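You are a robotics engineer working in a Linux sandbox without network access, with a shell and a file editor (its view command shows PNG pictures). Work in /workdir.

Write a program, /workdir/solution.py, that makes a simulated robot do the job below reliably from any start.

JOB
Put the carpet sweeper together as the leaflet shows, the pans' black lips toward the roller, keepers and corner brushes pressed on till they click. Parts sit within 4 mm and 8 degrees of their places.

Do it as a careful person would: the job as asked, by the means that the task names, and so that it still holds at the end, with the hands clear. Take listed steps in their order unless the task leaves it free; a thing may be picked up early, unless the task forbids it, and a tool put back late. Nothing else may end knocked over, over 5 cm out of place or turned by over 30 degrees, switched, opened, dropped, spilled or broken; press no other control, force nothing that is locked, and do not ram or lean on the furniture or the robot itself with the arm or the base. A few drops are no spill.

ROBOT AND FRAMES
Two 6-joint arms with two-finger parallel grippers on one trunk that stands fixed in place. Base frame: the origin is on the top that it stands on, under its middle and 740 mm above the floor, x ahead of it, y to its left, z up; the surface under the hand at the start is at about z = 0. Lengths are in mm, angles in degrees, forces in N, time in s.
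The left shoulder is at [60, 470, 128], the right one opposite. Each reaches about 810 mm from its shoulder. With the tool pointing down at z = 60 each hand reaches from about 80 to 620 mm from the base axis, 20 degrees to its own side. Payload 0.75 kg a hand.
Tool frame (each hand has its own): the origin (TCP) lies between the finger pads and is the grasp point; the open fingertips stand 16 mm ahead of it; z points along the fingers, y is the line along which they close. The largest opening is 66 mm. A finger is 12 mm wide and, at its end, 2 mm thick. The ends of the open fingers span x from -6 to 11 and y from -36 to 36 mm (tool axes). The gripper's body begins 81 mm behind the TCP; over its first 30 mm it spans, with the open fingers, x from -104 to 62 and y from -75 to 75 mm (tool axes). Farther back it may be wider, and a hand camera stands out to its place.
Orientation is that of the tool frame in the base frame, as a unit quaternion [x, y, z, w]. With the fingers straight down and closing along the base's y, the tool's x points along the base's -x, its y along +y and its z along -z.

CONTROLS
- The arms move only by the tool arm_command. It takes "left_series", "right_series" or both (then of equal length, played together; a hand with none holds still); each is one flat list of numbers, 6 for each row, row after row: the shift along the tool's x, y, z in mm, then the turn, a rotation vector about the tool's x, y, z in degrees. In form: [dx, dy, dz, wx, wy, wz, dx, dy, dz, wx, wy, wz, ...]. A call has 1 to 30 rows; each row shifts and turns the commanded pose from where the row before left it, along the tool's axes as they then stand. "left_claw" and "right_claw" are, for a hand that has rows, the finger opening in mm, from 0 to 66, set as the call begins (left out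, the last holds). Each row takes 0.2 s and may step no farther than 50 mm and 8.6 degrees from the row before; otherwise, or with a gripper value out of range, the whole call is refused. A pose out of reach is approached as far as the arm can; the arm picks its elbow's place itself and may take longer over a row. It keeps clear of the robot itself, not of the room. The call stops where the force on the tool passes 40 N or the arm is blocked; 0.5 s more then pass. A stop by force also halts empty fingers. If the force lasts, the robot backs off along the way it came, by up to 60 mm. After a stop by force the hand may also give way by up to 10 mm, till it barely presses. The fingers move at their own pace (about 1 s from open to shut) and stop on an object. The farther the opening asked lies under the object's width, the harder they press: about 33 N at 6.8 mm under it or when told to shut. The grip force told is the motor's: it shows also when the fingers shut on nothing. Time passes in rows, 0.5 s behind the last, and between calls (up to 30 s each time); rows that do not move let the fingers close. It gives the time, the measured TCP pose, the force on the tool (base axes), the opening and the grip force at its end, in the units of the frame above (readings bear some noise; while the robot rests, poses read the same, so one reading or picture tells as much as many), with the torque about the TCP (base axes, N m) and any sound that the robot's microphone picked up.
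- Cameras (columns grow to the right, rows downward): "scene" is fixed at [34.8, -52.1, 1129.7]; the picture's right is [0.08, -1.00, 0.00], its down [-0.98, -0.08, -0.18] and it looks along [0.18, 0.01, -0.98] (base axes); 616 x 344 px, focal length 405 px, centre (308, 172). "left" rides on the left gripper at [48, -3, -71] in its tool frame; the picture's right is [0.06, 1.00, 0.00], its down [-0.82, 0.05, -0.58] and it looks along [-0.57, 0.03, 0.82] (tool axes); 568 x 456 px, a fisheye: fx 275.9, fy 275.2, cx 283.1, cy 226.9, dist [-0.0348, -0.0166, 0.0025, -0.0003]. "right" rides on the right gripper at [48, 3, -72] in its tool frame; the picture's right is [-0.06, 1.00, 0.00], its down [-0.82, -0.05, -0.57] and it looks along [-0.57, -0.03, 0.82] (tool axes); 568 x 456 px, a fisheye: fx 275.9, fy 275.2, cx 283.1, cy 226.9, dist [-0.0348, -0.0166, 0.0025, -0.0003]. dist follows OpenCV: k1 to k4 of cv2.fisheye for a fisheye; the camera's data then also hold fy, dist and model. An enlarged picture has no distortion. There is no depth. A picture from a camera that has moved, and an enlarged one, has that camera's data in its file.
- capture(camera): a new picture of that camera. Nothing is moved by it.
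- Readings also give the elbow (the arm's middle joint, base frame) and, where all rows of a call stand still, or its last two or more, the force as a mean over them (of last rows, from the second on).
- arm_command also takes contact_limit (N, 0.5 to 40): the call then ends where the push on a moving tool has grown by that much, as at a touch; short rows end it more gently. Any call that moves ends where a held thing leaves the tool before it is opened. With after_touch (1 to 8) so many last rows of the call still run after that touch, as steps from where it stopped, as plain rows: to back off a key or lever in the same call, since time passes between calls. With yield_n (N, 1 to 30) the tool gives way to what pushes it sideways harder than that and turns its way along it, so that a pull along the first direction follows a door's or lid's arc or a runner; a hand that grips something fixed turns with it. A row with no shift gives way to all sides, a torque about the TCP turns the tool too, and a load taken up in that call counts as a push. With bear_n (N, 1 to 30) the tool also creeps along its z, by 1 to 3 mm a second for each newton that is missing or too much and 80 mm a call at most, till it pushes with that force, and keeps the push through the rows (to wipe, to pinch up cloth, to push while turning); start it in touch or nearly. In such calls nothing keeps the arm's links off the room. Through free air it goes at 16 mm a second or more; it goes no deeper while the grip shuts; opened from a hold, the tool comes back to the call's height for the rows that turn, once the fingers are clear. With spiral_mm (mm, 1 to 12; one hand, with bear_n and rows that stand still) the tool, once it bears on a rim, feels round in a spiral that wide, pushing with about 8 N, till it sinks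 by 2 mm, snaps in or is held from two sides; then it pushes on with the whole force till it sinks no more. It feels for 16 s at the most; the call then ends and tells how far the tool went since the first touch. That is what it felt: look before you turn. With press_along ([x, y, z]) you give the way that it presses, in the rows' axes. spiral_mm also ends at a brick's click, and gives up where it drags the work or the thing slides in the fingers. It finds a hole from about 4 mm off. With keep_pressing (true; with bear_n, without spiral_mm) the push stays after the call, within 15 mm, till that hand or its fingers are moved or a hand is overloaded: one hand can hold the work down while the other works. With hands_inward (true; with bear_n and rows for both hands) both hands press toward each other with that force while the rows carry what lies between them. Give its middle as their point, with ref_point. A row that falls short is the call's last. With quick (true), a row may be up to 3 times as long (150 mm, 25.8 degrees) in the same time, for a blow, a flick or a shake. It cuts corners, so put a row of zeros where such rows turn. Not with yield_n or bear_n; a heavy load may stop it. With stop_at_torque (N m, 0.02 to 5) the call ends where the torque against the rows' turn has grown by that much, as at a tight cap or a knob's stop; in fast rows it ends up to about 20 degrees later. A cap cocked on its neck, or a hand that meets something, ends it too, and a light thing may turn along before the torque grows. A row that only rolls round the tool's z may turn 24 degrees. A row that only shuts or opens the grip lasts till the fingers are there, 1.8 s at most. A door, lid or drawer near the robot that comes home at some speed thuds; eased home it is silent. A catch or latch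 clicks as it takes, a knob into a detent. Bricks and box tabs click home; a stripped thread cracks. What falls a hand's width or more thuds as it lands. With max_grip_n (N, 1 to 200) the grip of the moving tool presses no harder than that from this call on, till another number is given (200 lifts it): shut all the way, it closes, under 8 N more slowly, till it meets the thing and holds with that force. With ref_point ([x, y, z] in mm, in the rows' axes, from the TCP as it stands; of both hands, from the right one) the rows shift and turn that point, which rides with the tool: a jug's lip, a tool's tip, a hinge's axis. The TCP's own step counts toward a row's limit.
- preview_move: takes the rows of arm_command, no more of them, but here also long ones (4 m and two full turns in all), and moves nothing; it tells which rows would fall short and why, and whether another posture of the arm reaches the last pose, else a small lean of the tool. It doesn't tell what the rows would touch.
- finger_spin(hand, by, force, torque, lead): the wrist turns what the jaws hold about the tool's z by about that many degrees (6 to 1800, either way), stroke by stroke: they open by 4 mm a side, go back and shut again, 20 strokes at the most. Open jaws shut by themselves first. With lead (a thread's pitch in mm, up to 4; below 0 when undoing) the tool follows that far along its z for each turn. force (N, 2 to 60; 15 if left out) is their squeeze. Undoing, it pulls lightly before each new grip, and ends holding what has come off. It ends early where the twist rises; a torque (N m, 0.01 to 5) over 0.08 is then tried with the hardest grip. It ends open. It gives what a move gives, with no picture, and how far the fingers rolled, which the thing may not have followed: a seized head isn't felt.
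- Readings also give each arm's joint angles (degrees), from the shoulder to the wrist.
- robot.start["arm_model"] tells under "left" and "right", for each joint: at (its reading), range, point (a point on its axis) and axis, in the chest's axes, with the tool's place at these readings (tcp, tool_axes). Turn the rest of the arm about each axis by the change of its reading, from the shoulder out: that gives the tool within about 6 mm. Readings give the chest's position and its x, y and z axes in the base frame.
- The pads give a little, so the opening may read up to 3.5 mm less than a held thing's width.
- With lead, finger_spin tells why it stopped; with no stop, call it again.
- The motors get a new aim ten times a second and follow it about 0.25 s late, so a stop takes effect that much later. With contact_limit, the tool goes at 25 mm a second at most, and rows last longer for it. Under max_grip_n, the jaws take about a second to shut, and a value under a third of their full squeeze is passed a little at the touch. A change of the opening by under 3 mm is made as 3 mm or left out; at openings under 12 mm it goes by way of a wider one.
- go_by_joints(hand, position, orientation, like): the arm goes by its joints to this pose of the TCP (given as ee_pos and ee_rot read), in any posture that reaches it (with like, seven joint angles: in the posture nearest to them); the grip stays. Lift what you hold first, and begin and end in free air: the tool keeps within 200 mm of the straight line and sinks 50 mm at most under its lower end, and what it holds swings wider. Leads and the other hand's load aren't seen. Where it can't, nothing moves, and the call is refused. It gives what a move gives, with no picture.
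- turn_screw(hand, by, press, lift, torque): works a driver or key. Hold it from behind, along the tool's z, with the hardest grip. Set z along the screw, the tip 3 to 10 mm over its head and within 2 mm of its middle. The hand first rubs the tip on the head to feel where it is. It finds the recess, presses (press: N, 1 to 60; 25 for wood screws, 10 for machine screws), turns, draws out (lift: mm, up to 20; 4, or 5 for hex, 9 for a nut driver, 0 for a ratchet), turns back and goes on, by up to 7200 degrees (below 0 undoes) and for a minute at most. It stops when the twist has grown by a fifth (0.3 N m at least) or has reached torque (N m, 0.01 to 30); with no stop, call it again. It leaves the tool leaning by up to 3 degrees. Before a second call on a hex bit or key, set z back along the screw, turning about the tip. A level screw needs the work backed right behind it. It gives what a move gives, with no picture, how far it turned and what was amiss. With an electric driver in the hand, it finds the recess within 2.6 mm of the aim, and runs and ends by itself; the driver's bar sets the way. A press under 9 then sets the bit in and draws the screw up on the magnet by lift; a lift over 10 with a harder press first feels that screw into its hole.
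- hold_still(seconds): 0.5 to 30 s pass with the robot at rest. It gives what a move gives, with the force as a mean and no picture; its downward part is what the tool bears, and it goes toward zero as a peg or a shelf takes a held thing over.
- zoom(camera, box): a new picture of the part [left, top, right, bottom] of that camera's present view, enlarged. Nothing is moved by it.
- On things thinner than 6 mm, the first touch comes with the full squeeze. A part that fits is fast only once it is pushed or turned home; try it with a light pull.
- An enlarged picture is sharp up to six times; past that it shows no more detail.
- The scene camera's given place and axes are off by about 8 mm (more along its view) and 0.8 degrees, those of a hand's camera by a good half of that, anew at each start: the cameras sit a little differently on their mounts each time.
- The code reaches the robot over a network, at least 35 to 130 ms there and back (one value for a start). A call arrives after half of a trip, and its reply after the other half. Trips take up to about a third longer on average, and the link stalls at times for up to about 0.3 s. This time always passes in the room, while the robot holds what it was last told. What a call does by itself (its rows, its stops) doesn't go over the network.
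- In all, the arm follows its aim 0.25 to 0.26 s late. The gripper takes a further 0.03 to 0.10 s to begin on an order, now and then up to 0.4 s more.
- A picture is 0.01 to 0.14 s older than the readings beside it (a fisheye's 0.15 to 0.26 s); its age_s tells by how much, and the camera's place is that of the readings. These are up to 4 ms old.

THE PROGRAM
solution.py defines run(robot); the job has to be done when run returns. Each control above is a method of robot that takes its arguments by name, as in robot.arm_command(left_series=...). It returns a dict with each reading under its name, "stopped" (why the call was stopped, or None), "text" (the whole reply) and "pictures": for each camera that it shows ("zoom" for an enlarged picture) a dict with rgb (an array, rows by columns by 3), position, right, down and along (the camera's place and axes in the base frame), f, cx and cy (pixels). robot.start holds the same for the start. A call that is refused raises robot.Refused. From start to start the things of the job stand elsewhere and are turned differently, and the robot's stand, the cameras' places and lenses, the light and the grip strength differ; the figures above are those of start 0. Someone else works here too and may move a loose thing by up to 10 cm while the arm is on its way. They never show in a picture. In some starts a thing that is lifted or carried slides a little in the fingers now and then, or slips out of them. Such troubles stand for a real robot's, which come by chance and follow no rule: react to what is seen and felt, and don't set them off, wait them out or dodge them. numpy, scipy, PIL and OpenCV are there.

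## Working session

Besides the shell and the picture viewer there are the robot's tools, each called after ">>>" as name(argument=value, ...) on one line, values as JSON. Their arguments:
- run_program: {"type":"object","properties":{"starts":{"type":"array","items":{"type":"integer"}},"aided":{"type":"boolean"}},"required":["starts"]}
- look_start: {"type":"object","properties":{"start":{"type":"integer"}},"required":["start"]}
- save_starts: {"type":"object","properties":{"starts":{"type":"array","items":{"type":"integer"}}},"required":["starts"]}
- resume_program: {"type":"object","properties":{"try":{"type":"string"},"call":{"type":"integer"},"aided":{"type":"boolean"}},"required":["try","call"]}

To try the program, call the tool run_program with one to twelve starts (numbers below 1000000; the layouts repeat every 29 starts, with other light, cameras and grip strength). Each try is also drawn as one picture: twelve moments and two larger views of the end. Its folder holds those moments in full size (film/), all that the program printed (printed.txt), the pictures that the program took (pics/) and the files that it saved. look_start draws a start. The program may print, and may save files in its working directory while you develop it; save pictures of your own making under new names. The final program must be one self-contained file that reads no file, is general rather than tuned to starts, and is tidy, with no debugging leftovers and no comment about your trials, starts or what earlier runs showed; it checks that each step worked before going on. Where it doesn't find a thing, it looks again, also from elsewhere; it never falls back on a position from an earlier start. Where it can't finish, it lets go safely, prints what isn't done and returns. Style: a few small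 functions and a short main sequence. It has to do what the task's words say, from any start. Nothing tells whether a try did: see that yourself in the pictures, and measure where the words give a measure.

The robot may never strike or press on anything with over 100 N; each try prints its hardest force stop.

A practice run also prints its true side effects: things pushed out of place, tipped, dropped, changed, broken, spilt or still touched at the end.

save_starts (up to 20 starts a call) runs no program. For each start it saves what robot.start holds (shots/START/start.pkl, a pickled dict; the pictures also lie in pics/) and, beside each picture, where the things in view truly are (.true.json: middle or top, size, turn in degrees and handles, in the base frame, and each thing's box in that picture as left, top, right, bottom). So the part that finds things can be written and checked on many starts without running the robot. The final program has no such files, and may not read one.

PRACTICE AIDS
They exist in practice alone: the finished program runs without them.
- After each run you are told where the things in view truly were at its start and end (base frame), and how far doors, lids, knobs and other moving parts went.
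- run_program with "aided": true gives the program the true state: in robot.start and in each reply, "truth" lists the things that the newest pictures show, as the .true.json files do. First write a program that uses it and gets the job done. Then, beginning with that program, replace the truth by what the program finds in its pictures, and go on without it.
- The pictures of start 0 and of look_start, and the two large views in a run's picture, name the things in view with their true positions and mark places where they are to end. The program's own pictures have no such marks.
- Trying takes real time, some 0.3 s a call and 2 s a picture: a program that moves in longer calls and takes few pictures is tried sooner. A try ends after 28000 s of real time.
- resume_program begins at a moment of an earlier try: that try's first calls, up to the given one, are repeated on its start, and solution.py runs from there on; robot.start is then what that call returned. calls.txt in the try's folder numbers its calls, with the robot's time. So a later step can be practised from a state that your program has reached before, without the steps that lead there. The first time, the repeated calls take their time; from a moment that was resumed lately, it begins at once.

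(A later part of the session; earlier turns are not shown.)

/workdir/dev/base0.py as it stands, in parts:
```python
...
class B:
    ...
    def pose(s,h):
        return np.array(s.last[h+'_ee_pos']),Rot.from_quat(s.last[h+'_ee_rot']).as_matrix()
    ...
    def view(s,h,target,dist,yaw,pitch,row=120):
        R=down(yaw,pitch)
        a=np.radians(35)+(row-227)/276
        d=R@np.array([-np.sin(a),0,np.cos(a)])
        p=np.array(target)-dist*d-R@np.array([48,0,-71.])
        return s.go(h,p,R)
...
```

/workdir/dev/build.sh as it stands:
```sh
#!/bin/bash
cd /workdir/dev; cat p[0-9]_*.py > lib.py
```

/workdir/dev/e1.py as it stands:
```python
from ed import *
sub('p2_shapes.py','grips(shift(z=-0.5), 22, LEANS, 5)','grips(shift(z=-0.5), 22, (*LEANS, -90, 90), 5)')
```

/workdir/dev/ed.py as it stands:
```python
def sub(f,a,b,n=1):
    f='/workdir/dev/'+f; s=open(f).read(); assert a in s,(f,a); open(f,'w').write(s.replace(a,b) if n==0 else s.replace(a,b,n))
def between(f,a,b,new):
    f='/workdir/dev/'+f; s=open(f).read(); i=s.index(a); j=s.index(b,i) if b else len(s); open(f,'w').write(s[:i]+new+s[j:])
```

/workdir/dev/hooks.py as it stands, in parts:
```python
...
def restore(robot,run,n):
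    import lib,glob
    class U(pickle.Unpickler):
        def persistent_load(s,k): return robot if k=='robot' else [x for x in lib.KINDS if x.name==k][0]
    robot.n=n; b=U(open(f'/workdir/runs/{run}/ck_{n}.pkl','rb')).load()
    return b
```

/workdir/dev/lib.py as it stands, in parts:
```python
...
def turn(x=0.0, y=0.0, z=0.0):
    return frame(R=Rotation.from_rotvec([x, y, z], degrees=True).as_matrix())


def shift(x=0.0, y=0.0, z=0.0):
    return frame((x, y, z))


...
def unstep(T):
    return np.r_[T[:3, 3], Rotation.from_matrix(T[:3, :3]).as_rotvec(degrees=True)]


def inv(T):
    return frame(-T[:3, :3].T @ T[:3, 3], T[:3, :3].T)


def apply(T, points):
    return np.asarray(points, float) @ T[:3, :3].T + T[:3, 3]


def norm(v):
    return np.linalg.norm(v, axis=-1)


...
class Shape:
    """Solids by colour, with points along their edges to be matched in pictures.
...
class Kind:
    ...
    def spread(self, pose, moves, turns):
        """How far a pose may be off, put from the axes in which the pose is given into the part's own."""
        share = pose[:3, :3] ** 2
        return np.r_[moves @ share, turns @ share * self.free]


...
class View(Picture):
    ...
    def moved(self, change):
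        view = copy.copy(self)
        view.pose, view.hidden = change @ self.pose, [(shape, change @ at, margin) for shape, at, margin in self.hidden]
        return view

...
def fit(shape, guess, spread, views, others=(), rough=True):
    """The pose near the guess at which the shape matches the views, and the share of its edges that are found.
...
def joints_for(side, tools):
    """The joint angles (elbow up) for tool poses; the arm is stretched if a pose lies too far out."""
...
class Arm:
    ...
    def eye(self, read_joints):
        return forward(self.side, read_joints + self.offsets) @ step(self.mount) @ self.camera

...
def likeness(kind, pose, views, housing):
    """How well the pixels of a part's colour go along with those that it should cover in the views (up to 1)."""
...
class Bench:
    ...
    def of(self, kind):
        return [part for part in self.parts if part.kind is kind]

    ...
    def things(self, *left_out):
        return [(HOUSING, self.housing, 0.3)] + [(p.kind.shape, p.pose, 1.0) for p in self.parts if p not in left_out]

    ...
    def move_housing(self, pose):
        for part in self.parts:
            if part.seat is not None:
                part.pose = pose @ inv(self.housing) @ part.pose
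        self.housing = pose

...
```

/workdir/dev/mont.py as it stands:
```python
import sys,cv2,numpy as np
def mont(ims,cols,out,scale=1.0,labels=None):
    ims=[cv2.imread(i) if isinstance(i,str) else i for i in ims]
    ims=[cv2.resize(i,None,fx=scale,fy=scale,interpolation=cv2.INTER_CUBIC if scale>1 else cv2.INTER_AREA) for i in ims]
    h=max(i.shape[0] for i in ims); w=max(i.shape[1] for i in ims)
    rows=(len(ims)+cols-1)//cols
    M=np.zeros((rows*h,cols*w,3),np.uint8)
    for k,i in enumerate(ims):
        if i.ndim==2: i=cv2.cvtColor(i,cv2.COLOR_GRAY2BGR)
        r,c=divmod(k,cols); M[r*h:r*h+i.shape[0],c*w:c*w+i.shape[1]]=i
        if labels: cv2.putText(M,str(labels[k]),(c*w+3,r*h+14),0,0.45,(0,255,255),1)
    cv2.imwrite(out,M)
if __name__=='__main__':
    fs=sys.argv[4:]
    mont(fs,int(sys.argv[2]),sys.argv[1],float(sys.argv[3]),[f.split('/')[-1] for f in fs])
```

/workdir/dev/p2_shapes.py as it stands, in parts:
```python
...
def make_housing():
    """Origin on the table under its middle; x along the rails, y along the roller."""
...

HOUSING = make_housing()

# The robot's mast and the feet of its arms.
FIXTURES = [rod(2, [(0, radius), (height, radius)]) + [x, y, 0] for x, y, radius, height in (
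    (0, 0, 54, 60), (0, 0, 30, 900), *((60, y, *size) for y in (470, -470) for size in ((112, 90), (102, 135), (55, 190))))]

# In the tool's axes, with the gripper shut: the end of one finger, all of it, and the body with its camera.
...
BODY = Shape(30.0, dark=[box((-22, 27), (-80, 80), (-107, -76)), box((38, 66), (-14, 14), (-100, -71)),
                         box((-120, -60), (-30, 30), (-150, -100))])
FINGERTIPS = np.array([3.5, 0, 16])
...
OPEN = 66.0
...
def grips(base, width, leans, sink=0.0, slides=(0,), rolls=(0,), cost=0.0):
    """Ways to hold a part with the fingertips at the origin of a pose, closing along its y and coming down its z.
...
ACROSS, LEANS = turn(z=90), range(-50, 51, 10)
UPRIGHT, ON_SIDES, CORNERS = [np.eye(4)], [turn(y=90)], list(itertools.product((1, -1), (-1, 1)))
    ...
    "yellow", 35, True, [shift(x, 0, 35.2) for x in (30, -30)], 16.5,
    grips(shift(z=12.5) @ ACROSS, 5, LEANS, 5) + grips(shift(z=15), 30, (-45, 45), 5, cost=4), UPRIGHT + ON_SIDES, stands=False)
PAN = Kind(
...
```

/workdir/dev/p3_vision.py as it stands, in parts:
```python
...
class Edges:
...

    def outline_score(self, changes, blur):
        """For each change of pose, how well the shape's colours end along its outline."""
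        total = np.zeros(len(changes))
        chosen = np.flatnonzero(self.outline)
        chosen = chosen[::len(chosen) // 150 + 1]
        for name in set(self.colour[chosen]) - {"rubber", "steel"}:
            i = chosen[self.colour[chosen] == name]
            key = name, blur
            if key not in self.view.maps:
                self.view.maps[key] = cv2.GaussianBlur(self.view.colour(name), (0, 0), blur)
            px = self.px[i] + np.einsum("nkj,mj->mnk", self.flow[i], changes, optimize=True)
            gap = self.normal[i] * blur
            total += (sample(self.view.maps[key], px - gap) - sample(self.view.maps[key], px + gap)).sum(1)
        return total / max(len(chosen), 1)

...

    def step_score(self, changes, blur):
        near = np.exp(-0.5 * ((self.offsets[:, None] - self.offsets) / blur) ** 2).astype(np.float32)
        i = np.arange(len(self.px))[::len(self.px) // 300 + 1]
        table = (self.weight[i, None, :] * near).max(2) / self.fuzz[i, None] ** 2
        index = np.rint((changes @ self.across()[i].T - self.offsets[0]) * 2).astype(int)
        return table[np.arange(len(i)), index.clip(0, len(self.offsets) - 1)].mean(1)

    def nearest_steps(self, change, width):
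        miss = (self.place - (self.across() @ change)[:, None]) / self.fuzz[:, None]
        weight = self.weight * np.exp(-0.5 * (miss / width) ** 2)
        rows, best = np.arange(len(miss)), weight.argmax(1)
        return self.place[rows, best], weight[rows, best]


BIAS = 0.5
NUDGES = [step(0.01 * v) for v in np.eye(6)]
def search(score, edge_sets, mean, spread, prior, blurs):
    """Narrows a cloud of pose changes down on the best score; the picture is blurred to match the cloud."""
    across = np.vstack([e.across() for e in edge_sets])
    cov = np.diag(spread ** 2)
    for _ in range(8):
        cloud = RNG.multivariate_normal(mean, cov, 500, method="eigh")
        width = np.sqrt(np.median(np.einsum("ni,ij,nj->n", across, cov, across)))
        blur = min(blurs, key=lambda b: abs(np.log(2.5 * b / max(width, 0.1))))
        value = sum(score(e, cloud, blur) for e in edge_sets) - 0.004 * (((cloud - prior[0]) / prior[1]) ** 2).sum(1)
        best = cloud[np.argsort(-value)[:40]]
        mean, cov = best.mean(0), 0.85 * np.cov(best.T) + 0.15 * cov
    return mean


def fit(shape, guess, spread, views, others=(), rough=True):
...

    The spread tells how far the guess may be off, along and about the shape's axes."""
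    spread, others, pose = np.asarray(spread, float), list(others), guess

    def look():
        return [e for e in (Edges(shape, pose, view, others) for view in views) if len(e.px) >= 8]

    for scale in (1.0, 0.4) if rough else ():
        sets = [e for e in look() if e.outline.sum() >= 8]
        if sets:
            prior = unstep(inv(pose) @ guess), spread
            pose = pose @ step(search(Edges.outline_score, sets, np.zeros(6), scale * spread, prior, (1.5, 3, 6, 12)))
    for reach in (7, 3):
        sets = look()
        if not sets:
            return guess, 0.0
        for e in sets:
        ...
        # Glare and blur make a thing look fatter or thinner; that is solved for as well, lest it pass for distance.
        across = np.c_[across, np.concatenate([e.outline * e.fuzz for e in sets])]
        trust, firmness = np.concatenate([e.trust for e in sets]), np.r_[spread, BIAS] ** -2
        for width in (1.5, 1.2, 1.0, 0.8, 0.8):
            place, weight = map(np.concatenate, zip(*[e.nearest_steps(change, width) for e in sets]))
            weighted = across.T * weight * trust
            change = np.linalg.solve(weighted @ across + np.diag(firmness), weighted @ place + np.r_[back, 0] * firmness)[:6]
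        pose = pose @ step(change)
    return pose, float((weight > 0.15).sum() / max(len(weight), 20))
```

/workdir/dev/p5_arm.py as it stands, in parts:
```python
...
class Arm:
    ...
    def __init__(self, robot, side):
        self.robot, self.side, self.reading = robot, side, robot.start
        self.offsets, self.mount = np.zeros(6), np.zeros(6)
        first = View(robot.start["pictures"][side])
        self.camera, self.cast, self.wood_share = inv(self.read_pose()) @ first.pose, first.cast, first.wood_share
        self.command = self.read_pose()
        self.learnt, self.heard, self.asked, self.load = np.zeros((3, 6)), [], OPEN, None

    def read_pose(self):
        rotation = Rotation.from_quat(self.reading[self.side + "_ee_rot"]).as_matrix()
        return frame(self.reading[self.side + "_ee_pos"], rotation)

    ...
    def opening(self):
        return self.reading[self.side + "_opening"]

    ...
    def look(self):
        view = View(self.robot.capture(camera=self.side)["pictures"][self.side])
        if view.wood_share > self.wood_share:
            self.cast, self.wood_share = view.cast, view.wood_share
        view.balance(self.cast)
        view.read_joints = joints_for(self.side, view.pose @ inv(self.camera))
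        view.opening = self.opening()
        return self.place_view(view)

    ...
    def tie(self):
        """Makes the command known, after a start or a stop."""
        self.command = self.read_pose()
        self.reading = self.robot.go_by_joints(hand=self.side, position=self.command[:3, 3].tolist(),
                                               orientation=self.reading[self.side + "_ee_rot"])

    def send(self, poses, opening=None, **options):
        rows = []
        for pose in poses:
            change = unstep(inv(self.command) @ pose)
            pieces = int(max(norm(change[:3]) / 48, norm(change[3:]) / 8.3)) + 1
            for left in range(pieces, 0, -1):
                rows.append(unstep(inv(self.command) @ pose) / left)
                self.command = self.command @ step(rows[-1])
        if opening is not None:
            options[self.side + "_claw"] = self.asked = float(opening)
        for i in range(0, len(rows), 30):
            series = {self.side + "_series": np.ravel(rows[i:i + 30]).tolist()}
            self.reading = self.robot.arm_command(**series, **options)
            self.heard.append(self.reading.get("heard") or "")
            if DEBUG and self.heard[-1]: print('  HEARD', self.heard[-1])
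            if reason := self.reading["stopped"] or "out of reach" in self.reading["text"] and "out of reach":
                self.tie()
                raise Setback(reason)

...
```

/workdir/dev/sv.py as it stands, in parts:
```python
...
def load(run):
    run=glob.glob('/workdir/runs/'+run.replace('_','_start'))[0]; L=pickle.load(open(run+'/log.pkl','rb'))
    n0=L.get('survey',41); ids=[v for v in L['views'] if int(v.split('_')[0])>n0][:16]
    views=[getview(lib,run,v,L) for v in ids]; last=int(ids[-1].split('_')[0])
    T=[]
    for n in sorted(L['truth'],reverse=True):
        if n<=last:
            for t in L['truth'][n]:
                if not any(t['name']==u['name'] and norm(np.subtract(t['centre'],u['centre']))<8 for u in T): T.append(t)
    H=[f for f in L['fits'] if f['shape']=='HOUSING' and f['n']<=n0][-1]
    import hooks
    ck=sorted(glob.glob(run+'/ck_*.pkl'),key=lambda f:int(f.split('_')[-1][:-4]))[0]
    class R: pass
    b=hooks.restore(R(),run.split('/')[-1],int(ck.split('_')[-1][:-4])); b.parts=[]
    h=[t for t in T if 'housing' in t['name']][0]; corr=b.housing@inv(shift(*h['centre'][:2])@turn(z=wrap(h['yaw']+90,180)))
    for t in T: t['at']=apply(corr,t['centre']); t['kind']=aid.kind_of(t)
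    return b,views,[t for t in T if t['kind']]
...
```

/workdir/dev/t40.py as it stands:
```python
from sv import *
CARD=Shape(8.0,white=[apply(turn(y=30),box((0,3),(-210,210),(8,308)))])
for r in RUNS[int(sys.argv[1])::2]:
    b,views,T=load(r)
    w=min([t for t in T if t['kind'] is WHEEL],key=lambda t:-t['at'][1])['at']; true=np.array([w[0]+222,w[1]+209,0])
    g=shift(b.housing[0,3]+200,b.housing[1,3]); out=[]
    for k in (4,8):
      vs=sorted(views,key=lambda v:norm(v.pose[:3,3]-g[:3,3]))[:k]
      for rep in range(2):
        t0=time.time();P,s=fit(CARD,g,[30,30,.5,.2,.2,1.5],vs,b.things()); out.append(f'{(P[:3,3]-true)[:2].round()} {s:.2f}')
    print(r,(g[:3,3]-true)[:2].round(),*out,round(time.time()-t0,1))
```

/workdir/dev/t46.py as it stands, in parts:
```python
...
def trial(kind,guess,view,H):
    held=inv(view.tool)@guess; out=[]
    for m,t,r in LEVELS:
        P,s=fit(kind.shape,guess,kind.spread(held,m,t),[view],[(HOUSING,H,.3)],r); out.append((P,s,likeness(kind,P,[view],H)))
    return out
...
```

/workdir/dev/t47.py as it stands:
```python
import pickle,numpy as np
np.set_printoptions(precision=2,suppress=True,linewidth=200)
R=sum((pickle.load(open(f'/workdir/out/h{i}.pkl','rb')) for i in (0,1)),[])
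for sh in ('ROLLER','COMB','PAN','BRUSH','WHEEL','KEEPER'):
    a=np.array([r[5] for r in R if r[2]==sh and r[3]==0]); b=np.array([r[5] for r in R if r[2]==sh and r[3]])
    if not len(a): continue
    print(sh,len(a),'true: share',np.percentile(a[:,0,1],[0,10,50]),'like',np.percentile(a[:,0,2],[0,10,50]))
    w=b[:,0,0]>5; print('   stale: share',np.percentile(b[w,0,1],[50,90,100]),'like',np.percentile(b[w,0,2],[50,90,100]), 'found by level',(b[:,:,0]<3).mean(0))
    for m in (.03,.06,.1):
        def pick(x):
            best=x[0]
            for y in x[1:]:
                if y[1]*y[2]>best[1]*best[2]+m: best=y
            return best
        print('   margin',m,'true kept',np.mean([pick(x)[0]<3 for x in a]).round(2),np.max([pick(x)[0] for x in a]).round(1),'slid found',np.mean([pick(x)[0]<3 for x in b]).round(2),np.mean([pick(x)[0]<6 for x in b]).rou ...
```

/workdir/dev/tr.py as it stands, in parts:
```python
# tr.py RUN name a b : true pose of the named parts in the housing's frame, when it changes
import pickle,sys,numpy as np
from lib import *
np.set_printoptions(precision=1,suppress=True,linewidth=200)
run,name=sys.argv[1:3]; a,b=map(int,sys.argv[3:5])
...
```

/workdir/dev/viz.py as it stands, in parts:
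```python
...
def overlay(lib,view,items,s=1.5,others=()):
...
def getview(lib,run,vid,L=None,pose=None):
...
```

```bash
cd /workdir/dev && export OMP_NUM_THREADS=1 OPENBLAS_NUM_THREADS=1 && mkdir -p bak && cp p*.py bak/ && python3 - <<'E'
from ed import *
sub('p3_vision.py','''    def outline_score(self, changes, blur):
        """For each change of pose, how well the shape's colours end along its outline."""
        total = np.zeros(len(changes))
        chosen = np.flatnonzero(self.outline)
        chosen = chosen[::len(chosen) // 150 + 1]
''','''    def telling(self, among, spread):
        """A sample of the points in which every way that the pose may be off is about equally well attested."""
        among = np.flatnonzero(among)
        across = self.across()[among] * spread
        worth = np.einsum("ni,ij,nj->n", across, np.linalg.inv(across.T @ across + len(among) * np.eye(6)), across)
        worth = np.cumsum(np.minimum(worth, CAP * worth.mean()) + 1e-9)
        return among[np.searchsorted(worth, worth[-1] * np.arange(0.5, 150) / 150)]

    def outline_score(self, spread, changes, blur):
        """For each change of pose, how well the shape's colours end along its outline."""
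        total = np.zeros(len(changes))
        chosen = self.telling(self.outline & (self.colour != "steel"), spread)
''')
sub('p3_vision.py','''    def step_score(self, changes, blur):''','''    def step_score(self, spread, changes, blur):''')
sub('p3_vision.py','''        i = np.arange(len(self.px))[::len(self.px) // 300 + 1]
''','''        i = self.telling(self.fuzz > 0, spread) if STEP else np.arange(len(self.px))[::len(self.px) // 300 + 1]
''')
sub('p3_vision.py','score(e, cloud, blur)','score(e, spread, cloud, blur)')
sub('p3_vision.py','BIAS = 0.5','import os\nCAP=float(os.environ.get("CAP",8)); STEP=int(os.environ.get("STEP",0))\nBIAS = 0.5')
sub('p3_vision.py','if e.outline.sum() >= 8]','if (e.outline & (e.colour != "steel")).sum() >= 8]')
sub('p3_vision.py','''    return pose, float((weight > 0.15).sum() / max(len(weight), 20))''','''    global TELL
    TELL = np.mean([(e.nearest_steps(change, 0.8)[1][e.telling(e.fuzz > 0, np.array([9,9,9,3,3,3])*(spread>.35))] > .15).mean() for e in sets])
    return pose, float((weight > 0.15).sum() / max(len(weight), 20))''')
sub('t46.py',"out.append((P,s,likeness","out.append((P,lib.TELL,likeness")
E
./build.sh; (python3 t46.py 0 025_13 025_20 025_17 & python3 t46.py 1 025_23 025_28 025_9; wait); python3 t47.py
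```

```text
ROLLER 19 true: share [0.63 0.65 0.71] like [0.48 0.53 0.61]
   stale: share [0.57 0.68 0.8 ] like [0.29 0.5  0.69] found by level [0.   0.08 0.16]
   margin 0.03 true kept 0.58 16.2 slid found 0.16 0.42
   margin 0.06 true kept 0.74 9.6 slid found 0.16 0.39
   margin 0.1 true kept 0.89 4.3 slid found 0.16 0.39
COMB 36 true: share [0.54 0.88 0.9 ] like [0.66 0.71 0.76]
   stale: share [0.62 0.75 0.91] like [0.69 0.78 0.82] found by level [0.   0.21 0.35]
   margin 0.03 true kept 0.94 10.4 slid found 0.33 0.51
   margin 0.06 true kept 0.94 10.4 slid found 0.29 0.46
   margin 0.1 true kept 0.97 10.4 slid found 0.28 0.43
PAN 36 true: share [0.73 0.83 0.95] like [0.51 0.55 0.69]
   stale: share [0.25 0.51 0.58] like [0.62 0.69 0.76] found by level [0.01 0.44 0.76]
   margin 0.03 true kept 1.0 2.1 slid found 0.76 0.79
   margin 0.06 true kept 1.0 2.1 slid found 0.76 0.79
   margin 0.1 true kept 1.0 2.1 slid found 0.76 0.79
BRUSH 30 true: share [0.75 0.8  0.87] like [0.62 0.7  0.75]
   stale: share [0.5  0.62 0.85] like [0.36 0.67 0.86] found by level [0.12 0.73 0.72]
   margin 0.03 true kept 1.0 1.8 slid found 0.78 0.98
   margin 0.06 true kept 1.0 1.8 slid found 0.78 0.97
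   margin 0.1 true kept 1.0 1.8 slid found 0.78 0.97
WHEEL 30 true: share [0.65 0.7  0.77] like [0.73 0.79 0.88]
   stale: share [0.47 0.55 0.58] like [0.65 0.76 0.79] found by level [0.22 1.   1.  ]
   margin 0.03 true kept 1.0 0.3 slid found 1.0 1.0
   margin 0.06 true kept 1.0 0.3 slid found 1.0 1.0
   margin 0.1 true kept 1.0 0.3 slid found 1.0 1.0
KEEPER 6 true: share [0.89 0.89 0.91] like [0.79 0.8  0.82]
   stale: share [0.45 0.51 0.65] like [0.64 0.8  0.81] found by level [0.   0.58 0.5 ]
   margin 0.03 true kept 1.0 1.1 slid found 0.58 1.0
   margin 0.06 true kept 1.0 1.1 slid found 0.58 1.0
   margin 0.1 true kept 1.0 1.0 slid found 0.67 0.92
```

```bash
cd /workdir/dev && export OMP_NUM_THREADS=1 OPENBLAS_NUM_THREADS=1 && python3 - <<'E'
import pickle,numpy as np,lib
from lib import *
from viz import *
R=pickle.load(open('/workdir/out/h0.pkl','rb'))
for r in R[:100]:
    if r[2] in('ROLLER','COMB') and r[0]=='_start13': print(r[1],r[2],np.array(r[4]),np.array(r[5]).ravel())
run='/workdir/runs/025_start13'; L=pickle.load(open(run+'/log.pkl','rb')); ims=[]
seen=collections.Counter()
for r in R:
    if r[0]=='_start13' and r[3]==0:
        seen[r[2]]+=1
        if seen[r[2]] in(1,) or r[2] in('ROLLER','COMB') and seen[r[2]]==4 or r[2]=='PAN' and seen[r[2]]==2:
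            f=[g for g in L['fits'] if g['n']==r[1] and g['shape']==r[2]][-1]; v=getview(lib,run,f['views'][0][0],L)
            ims.append(overlay(lib,v,[(getattr(lib,r[2]).shape,f['pose'])],.9))
mont(ims,3,'/workdir/out/a.png',1,['']*len(ims))
E
```

```text
86 ROLLER [0 0 0] [0.97 0.69 0.48 4.2  0.7  0.64 4.09 0.65 0.61]
86 ROLLER [-7.6   2.33 -8.31] [12.06  0.51  0.33  4.38  0.65  0.61  4.02  0.67  0.62]
86 ROLLER [16.61 -8.16 -0.09] [18.79  0.29  0.25  4.27  0.59  0.58  4.6   0.69  0.61]
105 ROLLER [0 0 0] [0.26 0.65 0.61 1.73 0.63 0.61 1.67 0.68 0.62]
105 ROLLER [  9.16  -7.86 -11.87] [27.19  0.48  0.21 15.72  0.47  0.15  2.05  0.65  0.63]
105 ROLLER [ 12.33   6.17 -13.36] [25.47  0.46  0.23 16.6   0.62  0.12 10.11  0.56  0.46]
107 ROLLER [0 0 0] [0.28 0.64 0.52 5.27 0.68 0.59 6.1  0.65 0.57]
107 ROLLER [ 5.47  7.66 -0.5 ] [9.02 0.57 0.47 8.65 0.6  0.47 6.93 0.62 0.5 ]
107 ROLLER [15.41  8.7  11.62] [29.39  0.38  0.22 19.37  0.75  0.55  1.51  0.61  0.56]
111 ROLLER [0 0 0] [0.27 0.71 0.53 1.49 0.73 0.53 3.41 0.71 0.51]
111 ROLLER [22.35  5.96  5.05] [27.16  0.57  0.02 24.51  0.64  0.03  1.61  0.73  0.53]
111 ROLLER [ -6.93   0.87 -10.58] [14.08  0.48  0.31  7.54  0.69  0.56  6.8   0.68  0.55]
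128 COMB [0 0 0] [0.13 0.9  0.82 1.12 0.9  0.82 1.16 0.9  0.81]
128 COMB [24.08  5.85 -9.6 ] [23.59  0.39  0.72 19.11  0.58  0.83 11.34  0.8   0.75]
128 COMB [  0.96  -2.6  -12.68] [11.19  0.61  0.7   3.76  0.87  0.8   1.84  0.89  0.88]
130 COMB [0 0 0] [0.7  0.89 0.8  1.21 0.9  0.79 0.87 0.89 0.81]
130 COMB [-22.37  -0.68  14.09] [21.68  0.51  0.63 16.12  0.67  0.63 17.53  0.63  0.63]
130 COMB [-18.17  -5.5   -3.84] [20.18  0.59  0.62 20.09  0.71  0.6   0.05  0.9   0.79]
140 COMB [0 0 0] [0.25 0.89 0.75 0.28 0.89 0.75 0.27 0.89 0.75]
140 COMB [-15.15  -5.12   6.81] [14.57  0.67  0.55 15.12  0.65  0.63 15.85  0.66  0.63]
140 COMB [  0.91  -1.67 -14.25] [12.26  0.57  0.6   3.42  0.78  0.71  1.35  0.9   0.74]
157 COMB [0 0 0] [0.13 0.9  0.79 1.85 0.9  0.73 1.23 0.71 0.76]
157 COMB [-3.38  6.02 -6.56] [8.05 0.91 0.68 2.56 0.9  0.71 0.8  0.9  0.75]
157 COMB [-22.63  -1.36  -1.38] [23.06  0.52  0.62 22.41  0.54  0.64 20.1   0.54  0.61]
159 COMB [0 0 0] [0.11 0.88 0.78 0.59 0.88 0.76 3.67 0.71 0.78]
159 COMB [10.43 -2.19  7.58] [13.78  0.63  0.79 11.1   0.65  0.77  9.73  0.65  0.71]
159 COMB [22.66 -6.12  3.73] [24.47  0.47  0.77 20.46  0.61  0.79 17.09  0.77  0.67]
169 COMB [0 0 0] [0.05 0.9  0.77 2.11 0.89 0.76 0.85 0.89 0.79]
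169 COMB [9.82 1.87 9.14] [14.76  0.6   0.77 11.18  0.73  0.76  3.04  0.89  0.76]
169 COMB [-9.23  3.19  9.28] [10.11  0.67  0.65  7.28  0.7   0.74  2.74  0.69  0.81]
```

View /workdir/out/a.png

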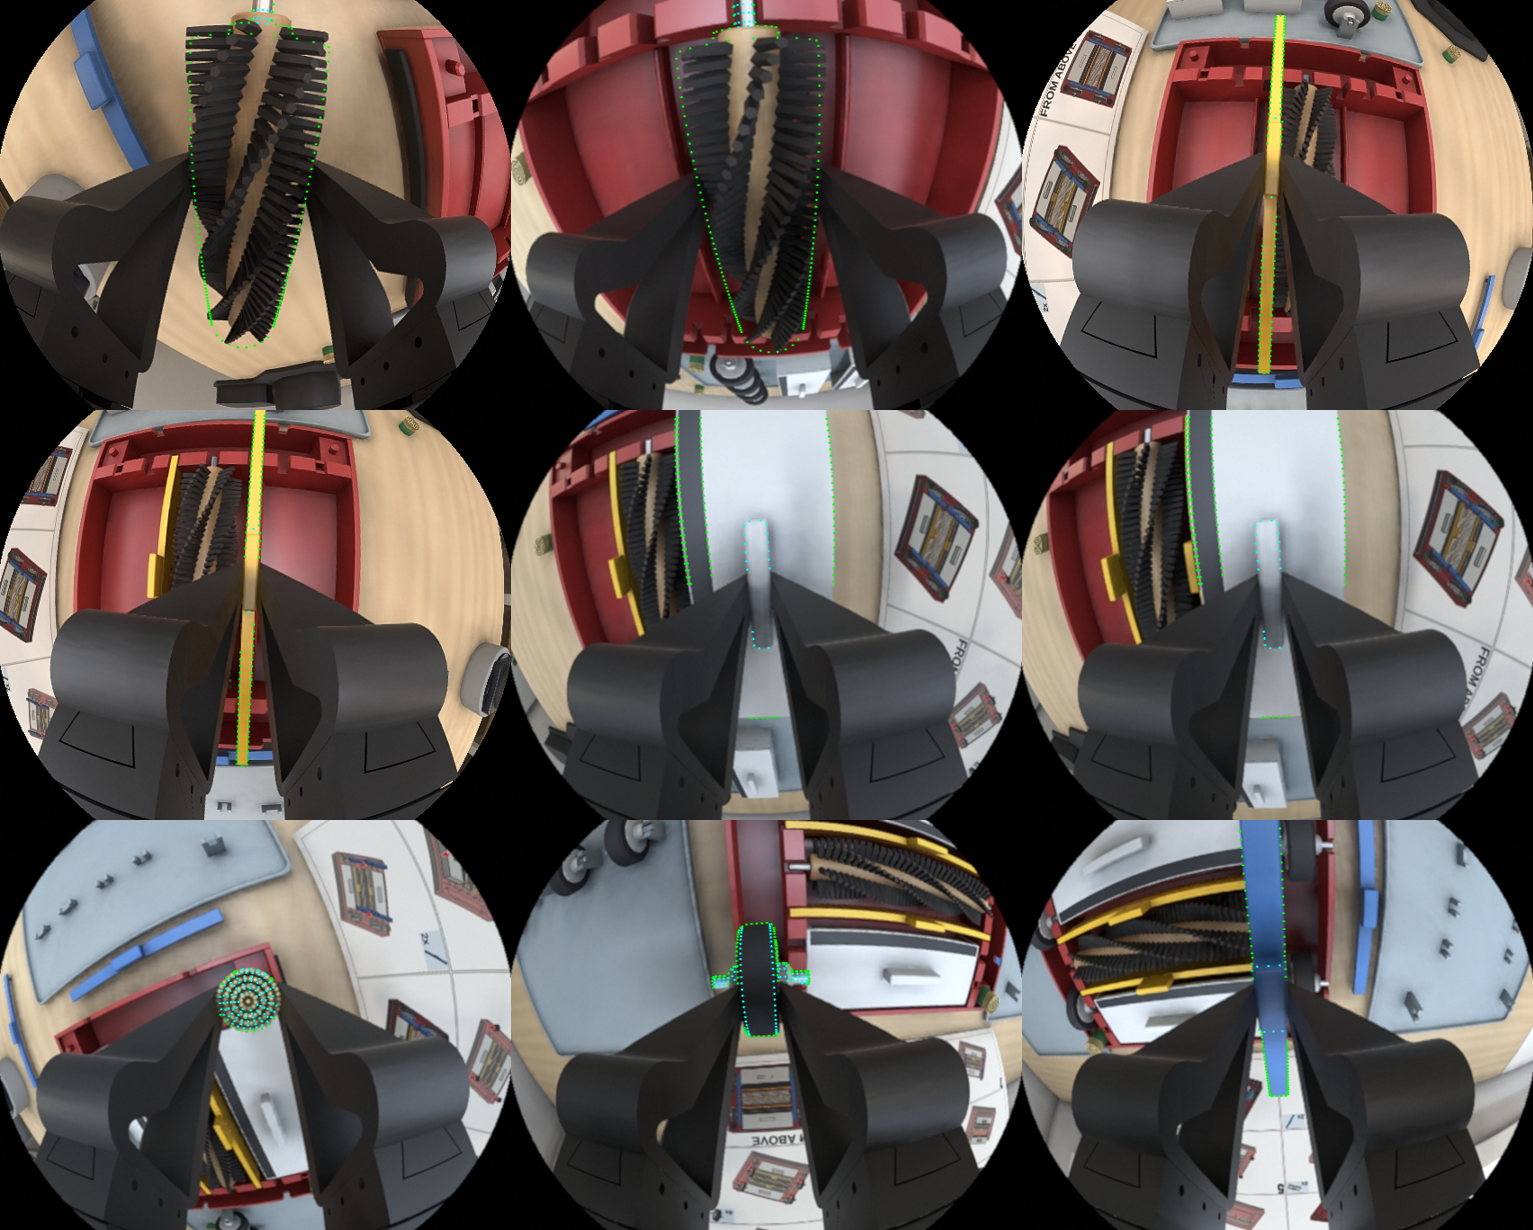

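```bash
cd /workdir/dev && export OMP_NUM_THREADS=1 OPENBLAS_NUM_THREADS=1 && cp bak/p3_vision.py . && ./build.sh && cat > t48.py <<'E'
# does a wide second fit win wrongly on logged sights?
import lib,sys,glob,time,hooks
from lib import *
from viz import *
class Rb: pass
out=[]
for run in sys.argv[2:]:
    name=run.replace('_','_start'); run='/workdir/runs/'+name; L=pickle.load(open(run+'/log.pkl','rb')); F=L['fits']
    cks=sorted(int(f.split('_')[-1][:-4]) for f in glob.glob(run+'/ck_*.pkl')); last=None
    for f in F:
        if f['shape'] in('ROLLER','COMB','PAN','BRUSH','WHEEL','KEEPER') and f['n']>cks[1] and f['n']<1030:
            kind=getattr(lib,f['shape']); s=np.sort(f['spread'][:3]).round(1)
            tag={(2,5,5):'far',(2,2,2.5):'near',(1.5,1.5,1.5):'close',(2,2,3):'seat'}.get(tuple((s*2).round()/2))
            if not tag: continue
            c=max(k for k in cks if k<f['n'])
            b=hooks.restore(Rb(),name,c); b.move_housing([g for g in F if g['shape']=='HOUSING' and g['n']<=f['n']][-1]['pose'])
            vs=[]
            for rec in f['views']:
                v=getview(lib,run,rec[0],L); vs.append(v.moved(rec[1]@inv(v.pose)))
            me=[p for p in b.of(kind) if norm(p.pose[:3,3]-f['guess'][:3,3])<15]
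            P,s=fit(kind.shape,f['guess'],kind.spread(f['guess'],(5,5,5),(7,7,7)),vs,b.things(*me))
            d=unstep(inv(f['pose'])@P); d[3:]*=kind.free
            out.append((name,f['n'],f['shape'],tag,f['share'],likeness(kind,f['pose'],vs[-1:],b.housing),s,likeness(kind,P,vs[-1:],b.housing),d))
pickle.dump(out,open(f'/workdir/out/w{sys.argv[1]}.pkl','wb'))
E
(python3 t48.py 0 025_13 025_20 025_3 & python3 t48.py 1 025_23 025_28 025_9; wait); python3 - <<'E'
import pickle,numpy as np,collections
np.set_printoptions(precision=2,suppress=True,linewidth=200)
R=sum((pickle.load(open(f'/workdir/out/w{i}.pkl','rb')) for i in (0,1)),[])
D=collections.defaultdict(list)
for r in R: D[r[2],r[3]].append(r)
for k,v in sorted(D.items()):
    a=np.array([r[4:8] for r in v]); print(k,len(v),'share',np.percentile(a[:,0],[0,10,50]),'like',np.percentile(a[:,1],[0,10,50]),'gain',np.percentile(a[:,2]*a[:,3]-a[:,0]*a[:,1],[50,90,100]))
for r in R:
    if r[6]*r[7]>r[4]*r[5]+.07 and r[6]>.5: print(r[0],*r[1:4],np.array(r[4:8]),r[8])
E
```

```text
('BRUSH', 'close') 26 share [0.82 0.84 0.91] like [0.64 0.78 0.84] gain [-0.    0.01  0.02]
('BRUSH', 'far') 26 share [0.78 0.85 0.91] like [0.79 0.85 0.88] gain [0.07 0.14 0.16]
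('BRUSH', 'near') 26 share [0.84 0.87 0.94] like [0.75 0.83 0.88] gain [-0.    0.01  0.02]
('BRUSH', 'seat') 70 share [0.   0.   0.91] like [0.   0.   0.79] gain [0.   0.02 0.13]
('COMB', 'close') 14 share [0.81 0.83 0.98] like [0.43 0.69 0.91] gain [0.   0.2  0.45]
('COMB', 'far') 14 share [0.87 0.93 0.99] like [0.5  0.65 0.93] gain [-0.    0.27  0.44]
('COMB', 'near') 14 share [0.88 0.92 0.99] like [0.51 0.67 0.91] gain [0.   0.03 0.38]
('COMB', 'seat') 27 share [0.76 0.86 0.97] like [0.43 0.53 0.84] gain [0.   0.08 0.22]
('KEEPER', 'close') 2 share [0.94 0.94 0.95] like [0.82 0.82 0.86] gain [0.05 0.06 0.07]
('KEEPER', 'far') 2 share [0.96 0.96 0.97] like [0.85 0.85 0.86] gain [-0.01 -0.    0.  ]
('KEEPER', 'near') 2 share [0.98 0.98 0.98] like [0.89 0.9  0.91] gain [-0.01  0.    0.  ]
('KEEPER', 'seat') 4 share [0.82 0.86 0.96] like [0.82 0.84 0.89] gain [0.   0.01 0.01]
('PAN', 'close') 12 share [0.74 0.84 0.9 ] like [0.37 0.43 0.48] gain [0.   0.01 0.02]
('PAN', 'far') 13 share [0.92 0.93 0.97] like [0.76 0.78 0.85] gain [-0.    0.01  0.02]
('PAN', 'near') 13 share [0.16 0.9  0.98] like [0.01 0.66 0.75] gain [0.   0.01 0.02]
('PAN', 'seat') 24 share [0.85 0.89 0.93] like [0.8  0.82 0.89] gain [-0.    0.01  0.02]
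('ROLLER', 'close') 9 share [0.52 0.6  0.72] like [0.49 0.51 0.59] gain [0.05 0.1  0.11]
('ROLLER', 'far') 12 share [0.43 0.48 0.85] like [-0.17  0.34  0.63] gain [-0.01  0.03  0.1 ]
('ROLLER', 'near') 10 share [0.58 0.7  0.77] like [0.43 0.46 0.57] gain [-0.01  0.09  0.16]
('ROLLER', 'seat') 17 share [0.57 0.76 0.9 ] like [0.43 0.58 0.67] gain [-0.01  0.05  0.44]
('WHEEL', 'close') 33 share [0.64 0.65 0.73] like [0.61 0.67 0.76] gain [-0.    0.02  0.03]
('WHEEL', 'far') 33 share [0.61 0.66 0.73] like [0.69 0.72 0.76] gain [0.   0.02 0.02]
('WHEEL', 'near') 34 share [0.39 0.64 0.7 ] like [0.7  0.75 0.78] gain [0.   0.01 0.54]
('WHEEL', 'seat') 46 share [0.   0.62 0.7 ] like [0.   0.54 0.74] gain [0.   0.03 0.04]
025_start13 279 BRUSH far [0.85 0.88 0.98 0.9 ] [-0.   -0.32 -3.83 -1.39  0.8   0.  ]
025_start13 493 COMB seat [0.93 0.46 0.92 0.68] [-3.05 -0.73  0.19  0.55 18.05 -0.19]
025_start13 493 BRUSH seat [0.91 0.79 0.96 0.88] [-0.69 -0.02 -0.78  1.24 -0.14  0.  ]
025_start20 98 ROLLER seat [0.83 0.72 0.88 0.76] [-0.25 -0.82 -0.43 -2.72  0.    0.28]
025_start20 243 BRUSH far [0.85 0.9  0.97 0.89] [-0.21  0.65 -4.46  0.83  3.35 -0.  ]
025_start3 289 ROLLER close [0.52 0.59 0.63 0.66] [-5.88 -0.47  6.94  1.86 -0.    2.74]
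025_start3 336 ROLLER seat [0.57 0.43 0.88 0.79] [  5.4  -10.81   2.   -15.3   -0.    -3.06]
025_start3 339 ROLLER far [0.76 0.63 0.87 0.66] [-0.59 -0.9   2.56 -2.99 -0.   -2.17]
025_start3 341 ROLLER near [0.71 0.57 0.86 0.65] [-0.92 -1.42  3.73 -6.11 -0.   -2.73]
025_start3 343 ROLLER close [0.69 0.54 0.79 0.58] [-0.5  -0.93  1.96 -3.3  -0.    0.38]
025_start3 361 COMB far [0.9  0.55 0.96 0.91] [  1.94   1.09   0.92  -1.25 -11.68   0.16]
025_start3 365 COMB close [0.81 0.61 0.88 0.87] [  1.98   2.07  -0.19  -0.43 -12.17   0.01]
025_start3 399 COMB far [0.87 0.5  0.95 0.92] [  1.88  -0.93   0.75   1.38 -11.43  -0.21]
025_start3 401 COMB near [0.88 0.51 0.93 0.89] [  1.92  -1.42   0.49   1.35 -11.87  -0.12]
025_start3 403 COMB close [0.81 0.43 0.9  0.88] [  2.01  -2.42   2.13  -0.48 -12.4    0.07]
025_start3 547 BRUSH far [0.92 0.9  1.   0.92] [ 0.12 -0.29 -3.82  0.67 -0.75  0.  ]
025_start3 596 BRUSH far [0.89 0.9  0.95 0.92] [ 0.25 -0.13 -2.02  0.99 -0.92 -0.  ]
025_start3 628 BRUSH far [0.88 0.85 0.98 0.88] [ 0.18  0.64 -5.09 -0.18 -0.07  0.  ]
025_start3 664 BRUSH far [0.95 0.87 1.   0.9 ] [ 0.31  0.02 -4.18  1.25 -1.87 -0.  ]
025_start3 941 WHEEL near [0.39 0.71 0.87 0.94] [ -1.12   4.05   4.22 -12.94  -0.    -4.46]
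025_start23 192 BRUSH far [0.91 0.89 0.99 0.92] [ 0.2  -0.65 -6.2   0.33  0.77 -0.  ]
025_start23 499 COMB seat [0.82 0.7  0.96 0.71] [-0.04  2.29 -0.08 -0.07 -0.11 -0.01]
025_start28 215 BRUSH far [0.87 0.85 0.98 0.9 ] [-0.1  -0.32 -5.61  0.45 -0.76  0.  ]
025_start28 320 BRUSH far [0.78 0.86 0.9  0.9 ] [-1.26  0.73 -5.41 -0.24  0.37  0.  ]
025_start28 360 BRUSH far [0.87 0.84 0.97 0.84] [ 1.21 -0.48 -5.07 -2.82  0.27  0.  ]
025_start9 78 ROLLER near [0.74 0.46 0.78 0.54] [ 0.64 -0.24  3.16 -1.36 -0.    0.44]
025_start9 80 ROLLER close [0.63 0.49 0.71 0.57] [ 2.04 -0.37  3.9   1.63  0.    1.2 ]
025_start9 581 BRUSH far [0.91 0.9  0.99 0.91] [-0.2   0.35 -4.38 -1.12  1.67 -0.  ]
025_start9 622 BRUSH far [0.84 0.85 0.99 0.88] [ 0.55  0.15 -5.72  0.85  0.61  0.  ]
025_start9 958 COMB seat [0.8  0.52 0.87 0.73] [  2.69  -0.09   0.07   0.12 -16.02   0.02]
```

```bash
cd /workdir/dev && export OMP_NUM_THREADS=1 OPENBLAS_NUM_THREADS=1 && python3 tr.py 025_13 comb 170 600 | tail -3; python3 tr.py 025_9 comb 900 1000 | tail -3;  python3 tr.py 025_3 comb 70 365 all | head -12; python3 - <<'E'
import pickle,glob,collections
for f in sorted(glob.glob('/workdir/runs/02[05]*/log.pkl')):
    L=pickle.load(open(f,'rb')); T=L['truth']; 
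    if not T: continue
    n=max(T); last={}
    for k in sorted(T)[-12:]:
        c=[(t['centre'][2],t['tilt']) for t in T[k] if 'comb' in t['name']]
        if len(c)==2: last=c
    print(f.split('/')[-2],last)
E
```

```text
170 [([-29.1, 2.0, 35.0], 90, 1, [10.0, 59.0]), ([30.0, 1.0, 35.0], 90, 0, [10.0, 59.0])]
171 [([-29.1, 2.0, 35.0], 90, 0, [10.0, 59.0]), ([30.0, 1.0, 35.0], 90, 0, [10.0, 59.0])]
318 [([-29.1, 1.0, 35.0], 90, 0, [10.0, 59.0]), ([30.0, 1.0, 35.0], 90, 0, [10.0, 59.0])]
900 [([-30.0, -2.0, 35.0], 90, 0, [10.0, 59.0]), ([30.0, 1.0, 35.0], -90, 0, [10.0, 59.0])]
70 [([90.8, 299.7, 31.0], -93, 0, [6.0, 55.0]), ([45.9, 302.0, 31.0], -93, 0, [6.0, 55.0])]
83 [([91.8, 299.6, 31.0], -93, 0, [6.0, 55.0]), ([46.9, 302.0, 31.0], -93, 0, [6.0, 55.0])]
85 [([92.8, 299.6, 31.0], -94, 0, [6.0, 55.0]), ([46.9, 302.0, 31.0], -93, 0, [6.0, 55.0])]
116 [([92.8, 298.6, 31.0], -94, 0, [6.0, 55.0]), ([46.8, 301.0, 31.0], -93, 0, [6.0, 55.0])]
167 [([92.7, 297.6, 31.0], -94, 0, [6.0, 55.0]), ([46.8, 300.0, 31.0], -93, 0, [6.0, 55.0])]
180 [([91.7, 297.6, 31.0], -94, 0, [6.0, 55.0]), ([45.8, 300.0, 31.0], -93, 0, [6.0, 55.0])]
181 [([87.5, 299.1, 31.0], -93, 0, [6.0, 55.0]), ([41.5, 300.7, 31.0], -92, 0, [6.0, 55.0])]
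182 [([86.5, 299.2, 31.0], -93, 0, [6.0, 55.0]), ([40.5, 300.8, 31.0], -92, 0, [6.0, 55.0])]
184 [([87.5, 299.1, 31.0], -93, 0, [6.0, 55.0]), ([41.5, 300.7, 31.0], -92, 0, [6.0, 55.0])]
185 [([92.7, 297.6, 31.0], -94, 0, [6.0, 55.0]), ([46.8, 300.0, 31.0], -93, 0, [6.0, 55.0])]
242 [([91.7, 297.6, 31.0], -94, 2, [6.0, 55.0]), ([46.8, 300.0, 31.0], -93, 0, [6.0, 55.0])]
243 [([92.7, 297.6, 31.0], -94, 0, [6.0, 55.0]), ([46.8, 300.0, 31.0], -93, 0, [6.0, 55.0])]
020_start0 [(35.0, 0), (35.0, 0)]
020_start1 [(35.0, 0), (35.0, 0)]
020_start11 [(50.0, 16), (35.0, 0)]
020_start24 [(35.0, 0), (35.0, 0)]
020_start5 [(45.0, 24), (35.0, 0)]
020_start7 [(35.0, 0), (62.0, 90)]
025_start13 [(35.0, 0), (35.0, 0)]
025_start17 [(35.0, 0), (35.0, 0)]
025_start2 [(40.0, 2), (42.0, 5)]
025_start20 [(35.0, 0), (35.0, 0)]
025_start23 [(35.0, 0), (35.0, 0)]
025_start28 [(35.0, 0), (35.0, 0)]
025_start3 [(35.0, 0), (35.0, 0)]
025_start9 [(35.0, 0), (35.0, 0)]
```

```bash
cd /workdir/dev && export OMP_NUM_THREADS=1 OPENBLAS_NUM_THREADS=1 && python3 - <<'E'
from ed import *
# --- shapes
sub('p2_shapes.py','''HOUSING = make_housing()
''','''HOUSING = make_housing()

# The leaflet leans back from its lower edge; the hands keep off it by a margin.
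LEAFLET = Shape(8.0, white=[apply(turn(y=30), box((0, 3), (-210, 210), (8, 308)))])
LEAFLET_ZONE = [apply(turn(y=30), box((-14, 3), (-220, 220), (h, h + 12))) for h in range(0, 320, 12)]
''')
sub('p2_shapes.py','''box((-120, -60), (-30, 30), (-150, -100))])''','''box((-120, -60), (-30, 30), (-150, -100)), rod(2, [(-200, 35), (-107, 35)], 6)])''')
sub('p2_shapes.py','''    grips(shift(z=12.5) @ ACROSS, 5, LEANS, 5) + grips(shift(z=15), 30, (-45, 45), 5, cost=4), UPRIGHT + ON_SIDES, stands=False)''',
'''    grips(shift(z=12.5) @ ACROSS, 5, LEANS, 5) + grips(shift(z=15), 30, (-45, 45), 5, cost=4), UPRIGHT + ON_SIDES, stands=False)''')
# --- arm
sub('p5_arm.py','''        self.learnt, self.heard, self.asked, self.load = np.zeros((3, 6)), [], OPEN, None
''','''        self.learnt, self.heard, self.asked = np.zeros((3, 6)), "", OPEN
        self.load, self.held = None, None  # the part in the fingers, and its pose in the tool's axes

    def note(self, reply):
        self.reading = reply
        self.heard += reply.get("heard") or ""
        if DEBUG and reply.get("heard"): print('  HEARD', reply["heard"])
''')
sub('p5_arm.py','''        view.read_joints = joints_for(self.side, view.pose @ inv(self.camera))
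        view.opening = self.opening()
''','''        view.read_joints, view.opening = joints_for(self.side, self.read_pose()), self.opening()
''')
sub('p5_arm.py','''        self.reading = self.robot.go_by_joints(hand=self.side, position=self.command[:3, 3].tolist(),
                                               orientation=self.reading[self.side + "_ee_rot"])''','''        self.note(self.robot.go_by_joints(hand=self.side, position=self.command[:3, 3].tolist(),
                                          orientation=self.reading[self.side + "_ee_rot"]))''')
sub('p5_arm.py','''            self.reading = self.robot.arm_command(**series, **options)
            self.heard.append(self.reading.get("heard") or "")
            if DEBUG and self.heard[-1]: print('  HEARD', self.heard[-1])
''','''            self.note(self.robot.arm_command(**series, **options))
''')
E
cat > /tmp/chk.py <<'E'
import pickle,glob,collections
C=collections.Counter()
for f in sorted(glob.glob('/workdir/runs/02[05]*/log.pkl')):
    L=pickle.load(open(f,'rb'))
    for c in L['calls']:
        if c[3].get('heard'): C[c[1],c[3]['heard']]+=1
        if c[3].get('stopped'): C[c[1],''.join(x for x in c[3]['stopped'][:70] if not x.isdigit())]+=1
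for k,v in C.most_common(): print(v,k)
print([c for c in L['calls'] if c[1]=='capture'][3])
E
python3 /tmp/chk.py; sed -n 1,12p t40.py >/dev/null; python3 t40.py 0 | cut -c1-110
```

```text
172 ('arm_command', 'stopped in row  (left hand): the force on the tool changed by as much')
91 ('arm_command', 'stopped in row  (right hand): the force on the tool changed by as muc')
44 ('arm_command', 'snap')
12 ('arm_command', 'stopped in row  (right hand): the force on the tool passed its limit ')
8 ('arm_command', 'stopped in row  (right hand): the force on the tool changed by as mu')
3 ('arm_command', 'stopped in row  (left hand): the held thing left the tool; the comma')
2 ('arm_command', 'stopped in row  (left hand): the force on the tool passed its limit a')
2 ('arm_command', 'pop')
2 ('arm_command', 'thud')
1 ('arm_command', 'stopped in row  (right hand): the arm was blocked (forearm on somethi')
1 ('arm_command', 'stopped in row  (left hand): the force on the tool passed its limit ')
(11, 'capture', {'camera': 'left'}, {'stopped': None, 'text': 'taken', 'taken': ''})
020_0 [14. -4.] [-2.  3.] 1.00 [-2.  3.] 1.00 [-3.  3.] 0.98 [-3.  3.] 0.98 0.2
020_5 [-4. -5.] [-1. -0.] 0.99 [-1. -0.] 0.99 [-1. -0.] 0.95 [-1. -0.] 0.95 0.2
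020_11 [ -2. -19.] [1. 2.] 0.97 [1. 2.] 0.97 [2. 1.] 0.86 [2. 1.] 0.86 0.3
024_116 [14. -4.] [-1.  4.] 0.97 [-1.  4.] 0.98 [-2.  4.] 0.95 [-2.  4.] 0.95 0.2
024_118 [2. 7.] [-0.  1.] 0.74 [-0.  1.] 0.74 [0. 0.] 0.88 [0. 0.] 0.88 0.2
024_120 [13. 15.] [ 3. -3.] 0.85 [ 3. -3.] 0.85 [ 1. -3.] 0.72 [ 1. -3.] 0.71 0.2
024_122 [-13.   9.] [ 3. -1.] 0.98 [ 3. -1.] 0.98 [ 3. -1.] 0.96 [ 3. -1.] 0.96 0.3
025_3 [-2.  1.] [2. 0.] 0.95 [2. 0.] 0.95 [2. 1.] 0.90 [2. 1.] 0.89 0.2
025_2 [1. 7.] [2. 2.] 1.00 [2. 2.] 1.00 [1. 2.] 1.00 [1. 2.] 1.00 0.2
025_17 [  1. -20.] [2. 1.] 0.88 [2. 1.] 0.88 [2. 1.] 0.89 [2. 1.] 0.89 0.2
025_23 [20.  0.] [-1.  2.] 0.96 [-1.  2.] 0.96 [-0.  1.] 0.95 [-0.  1.] 0.95 0.2
```

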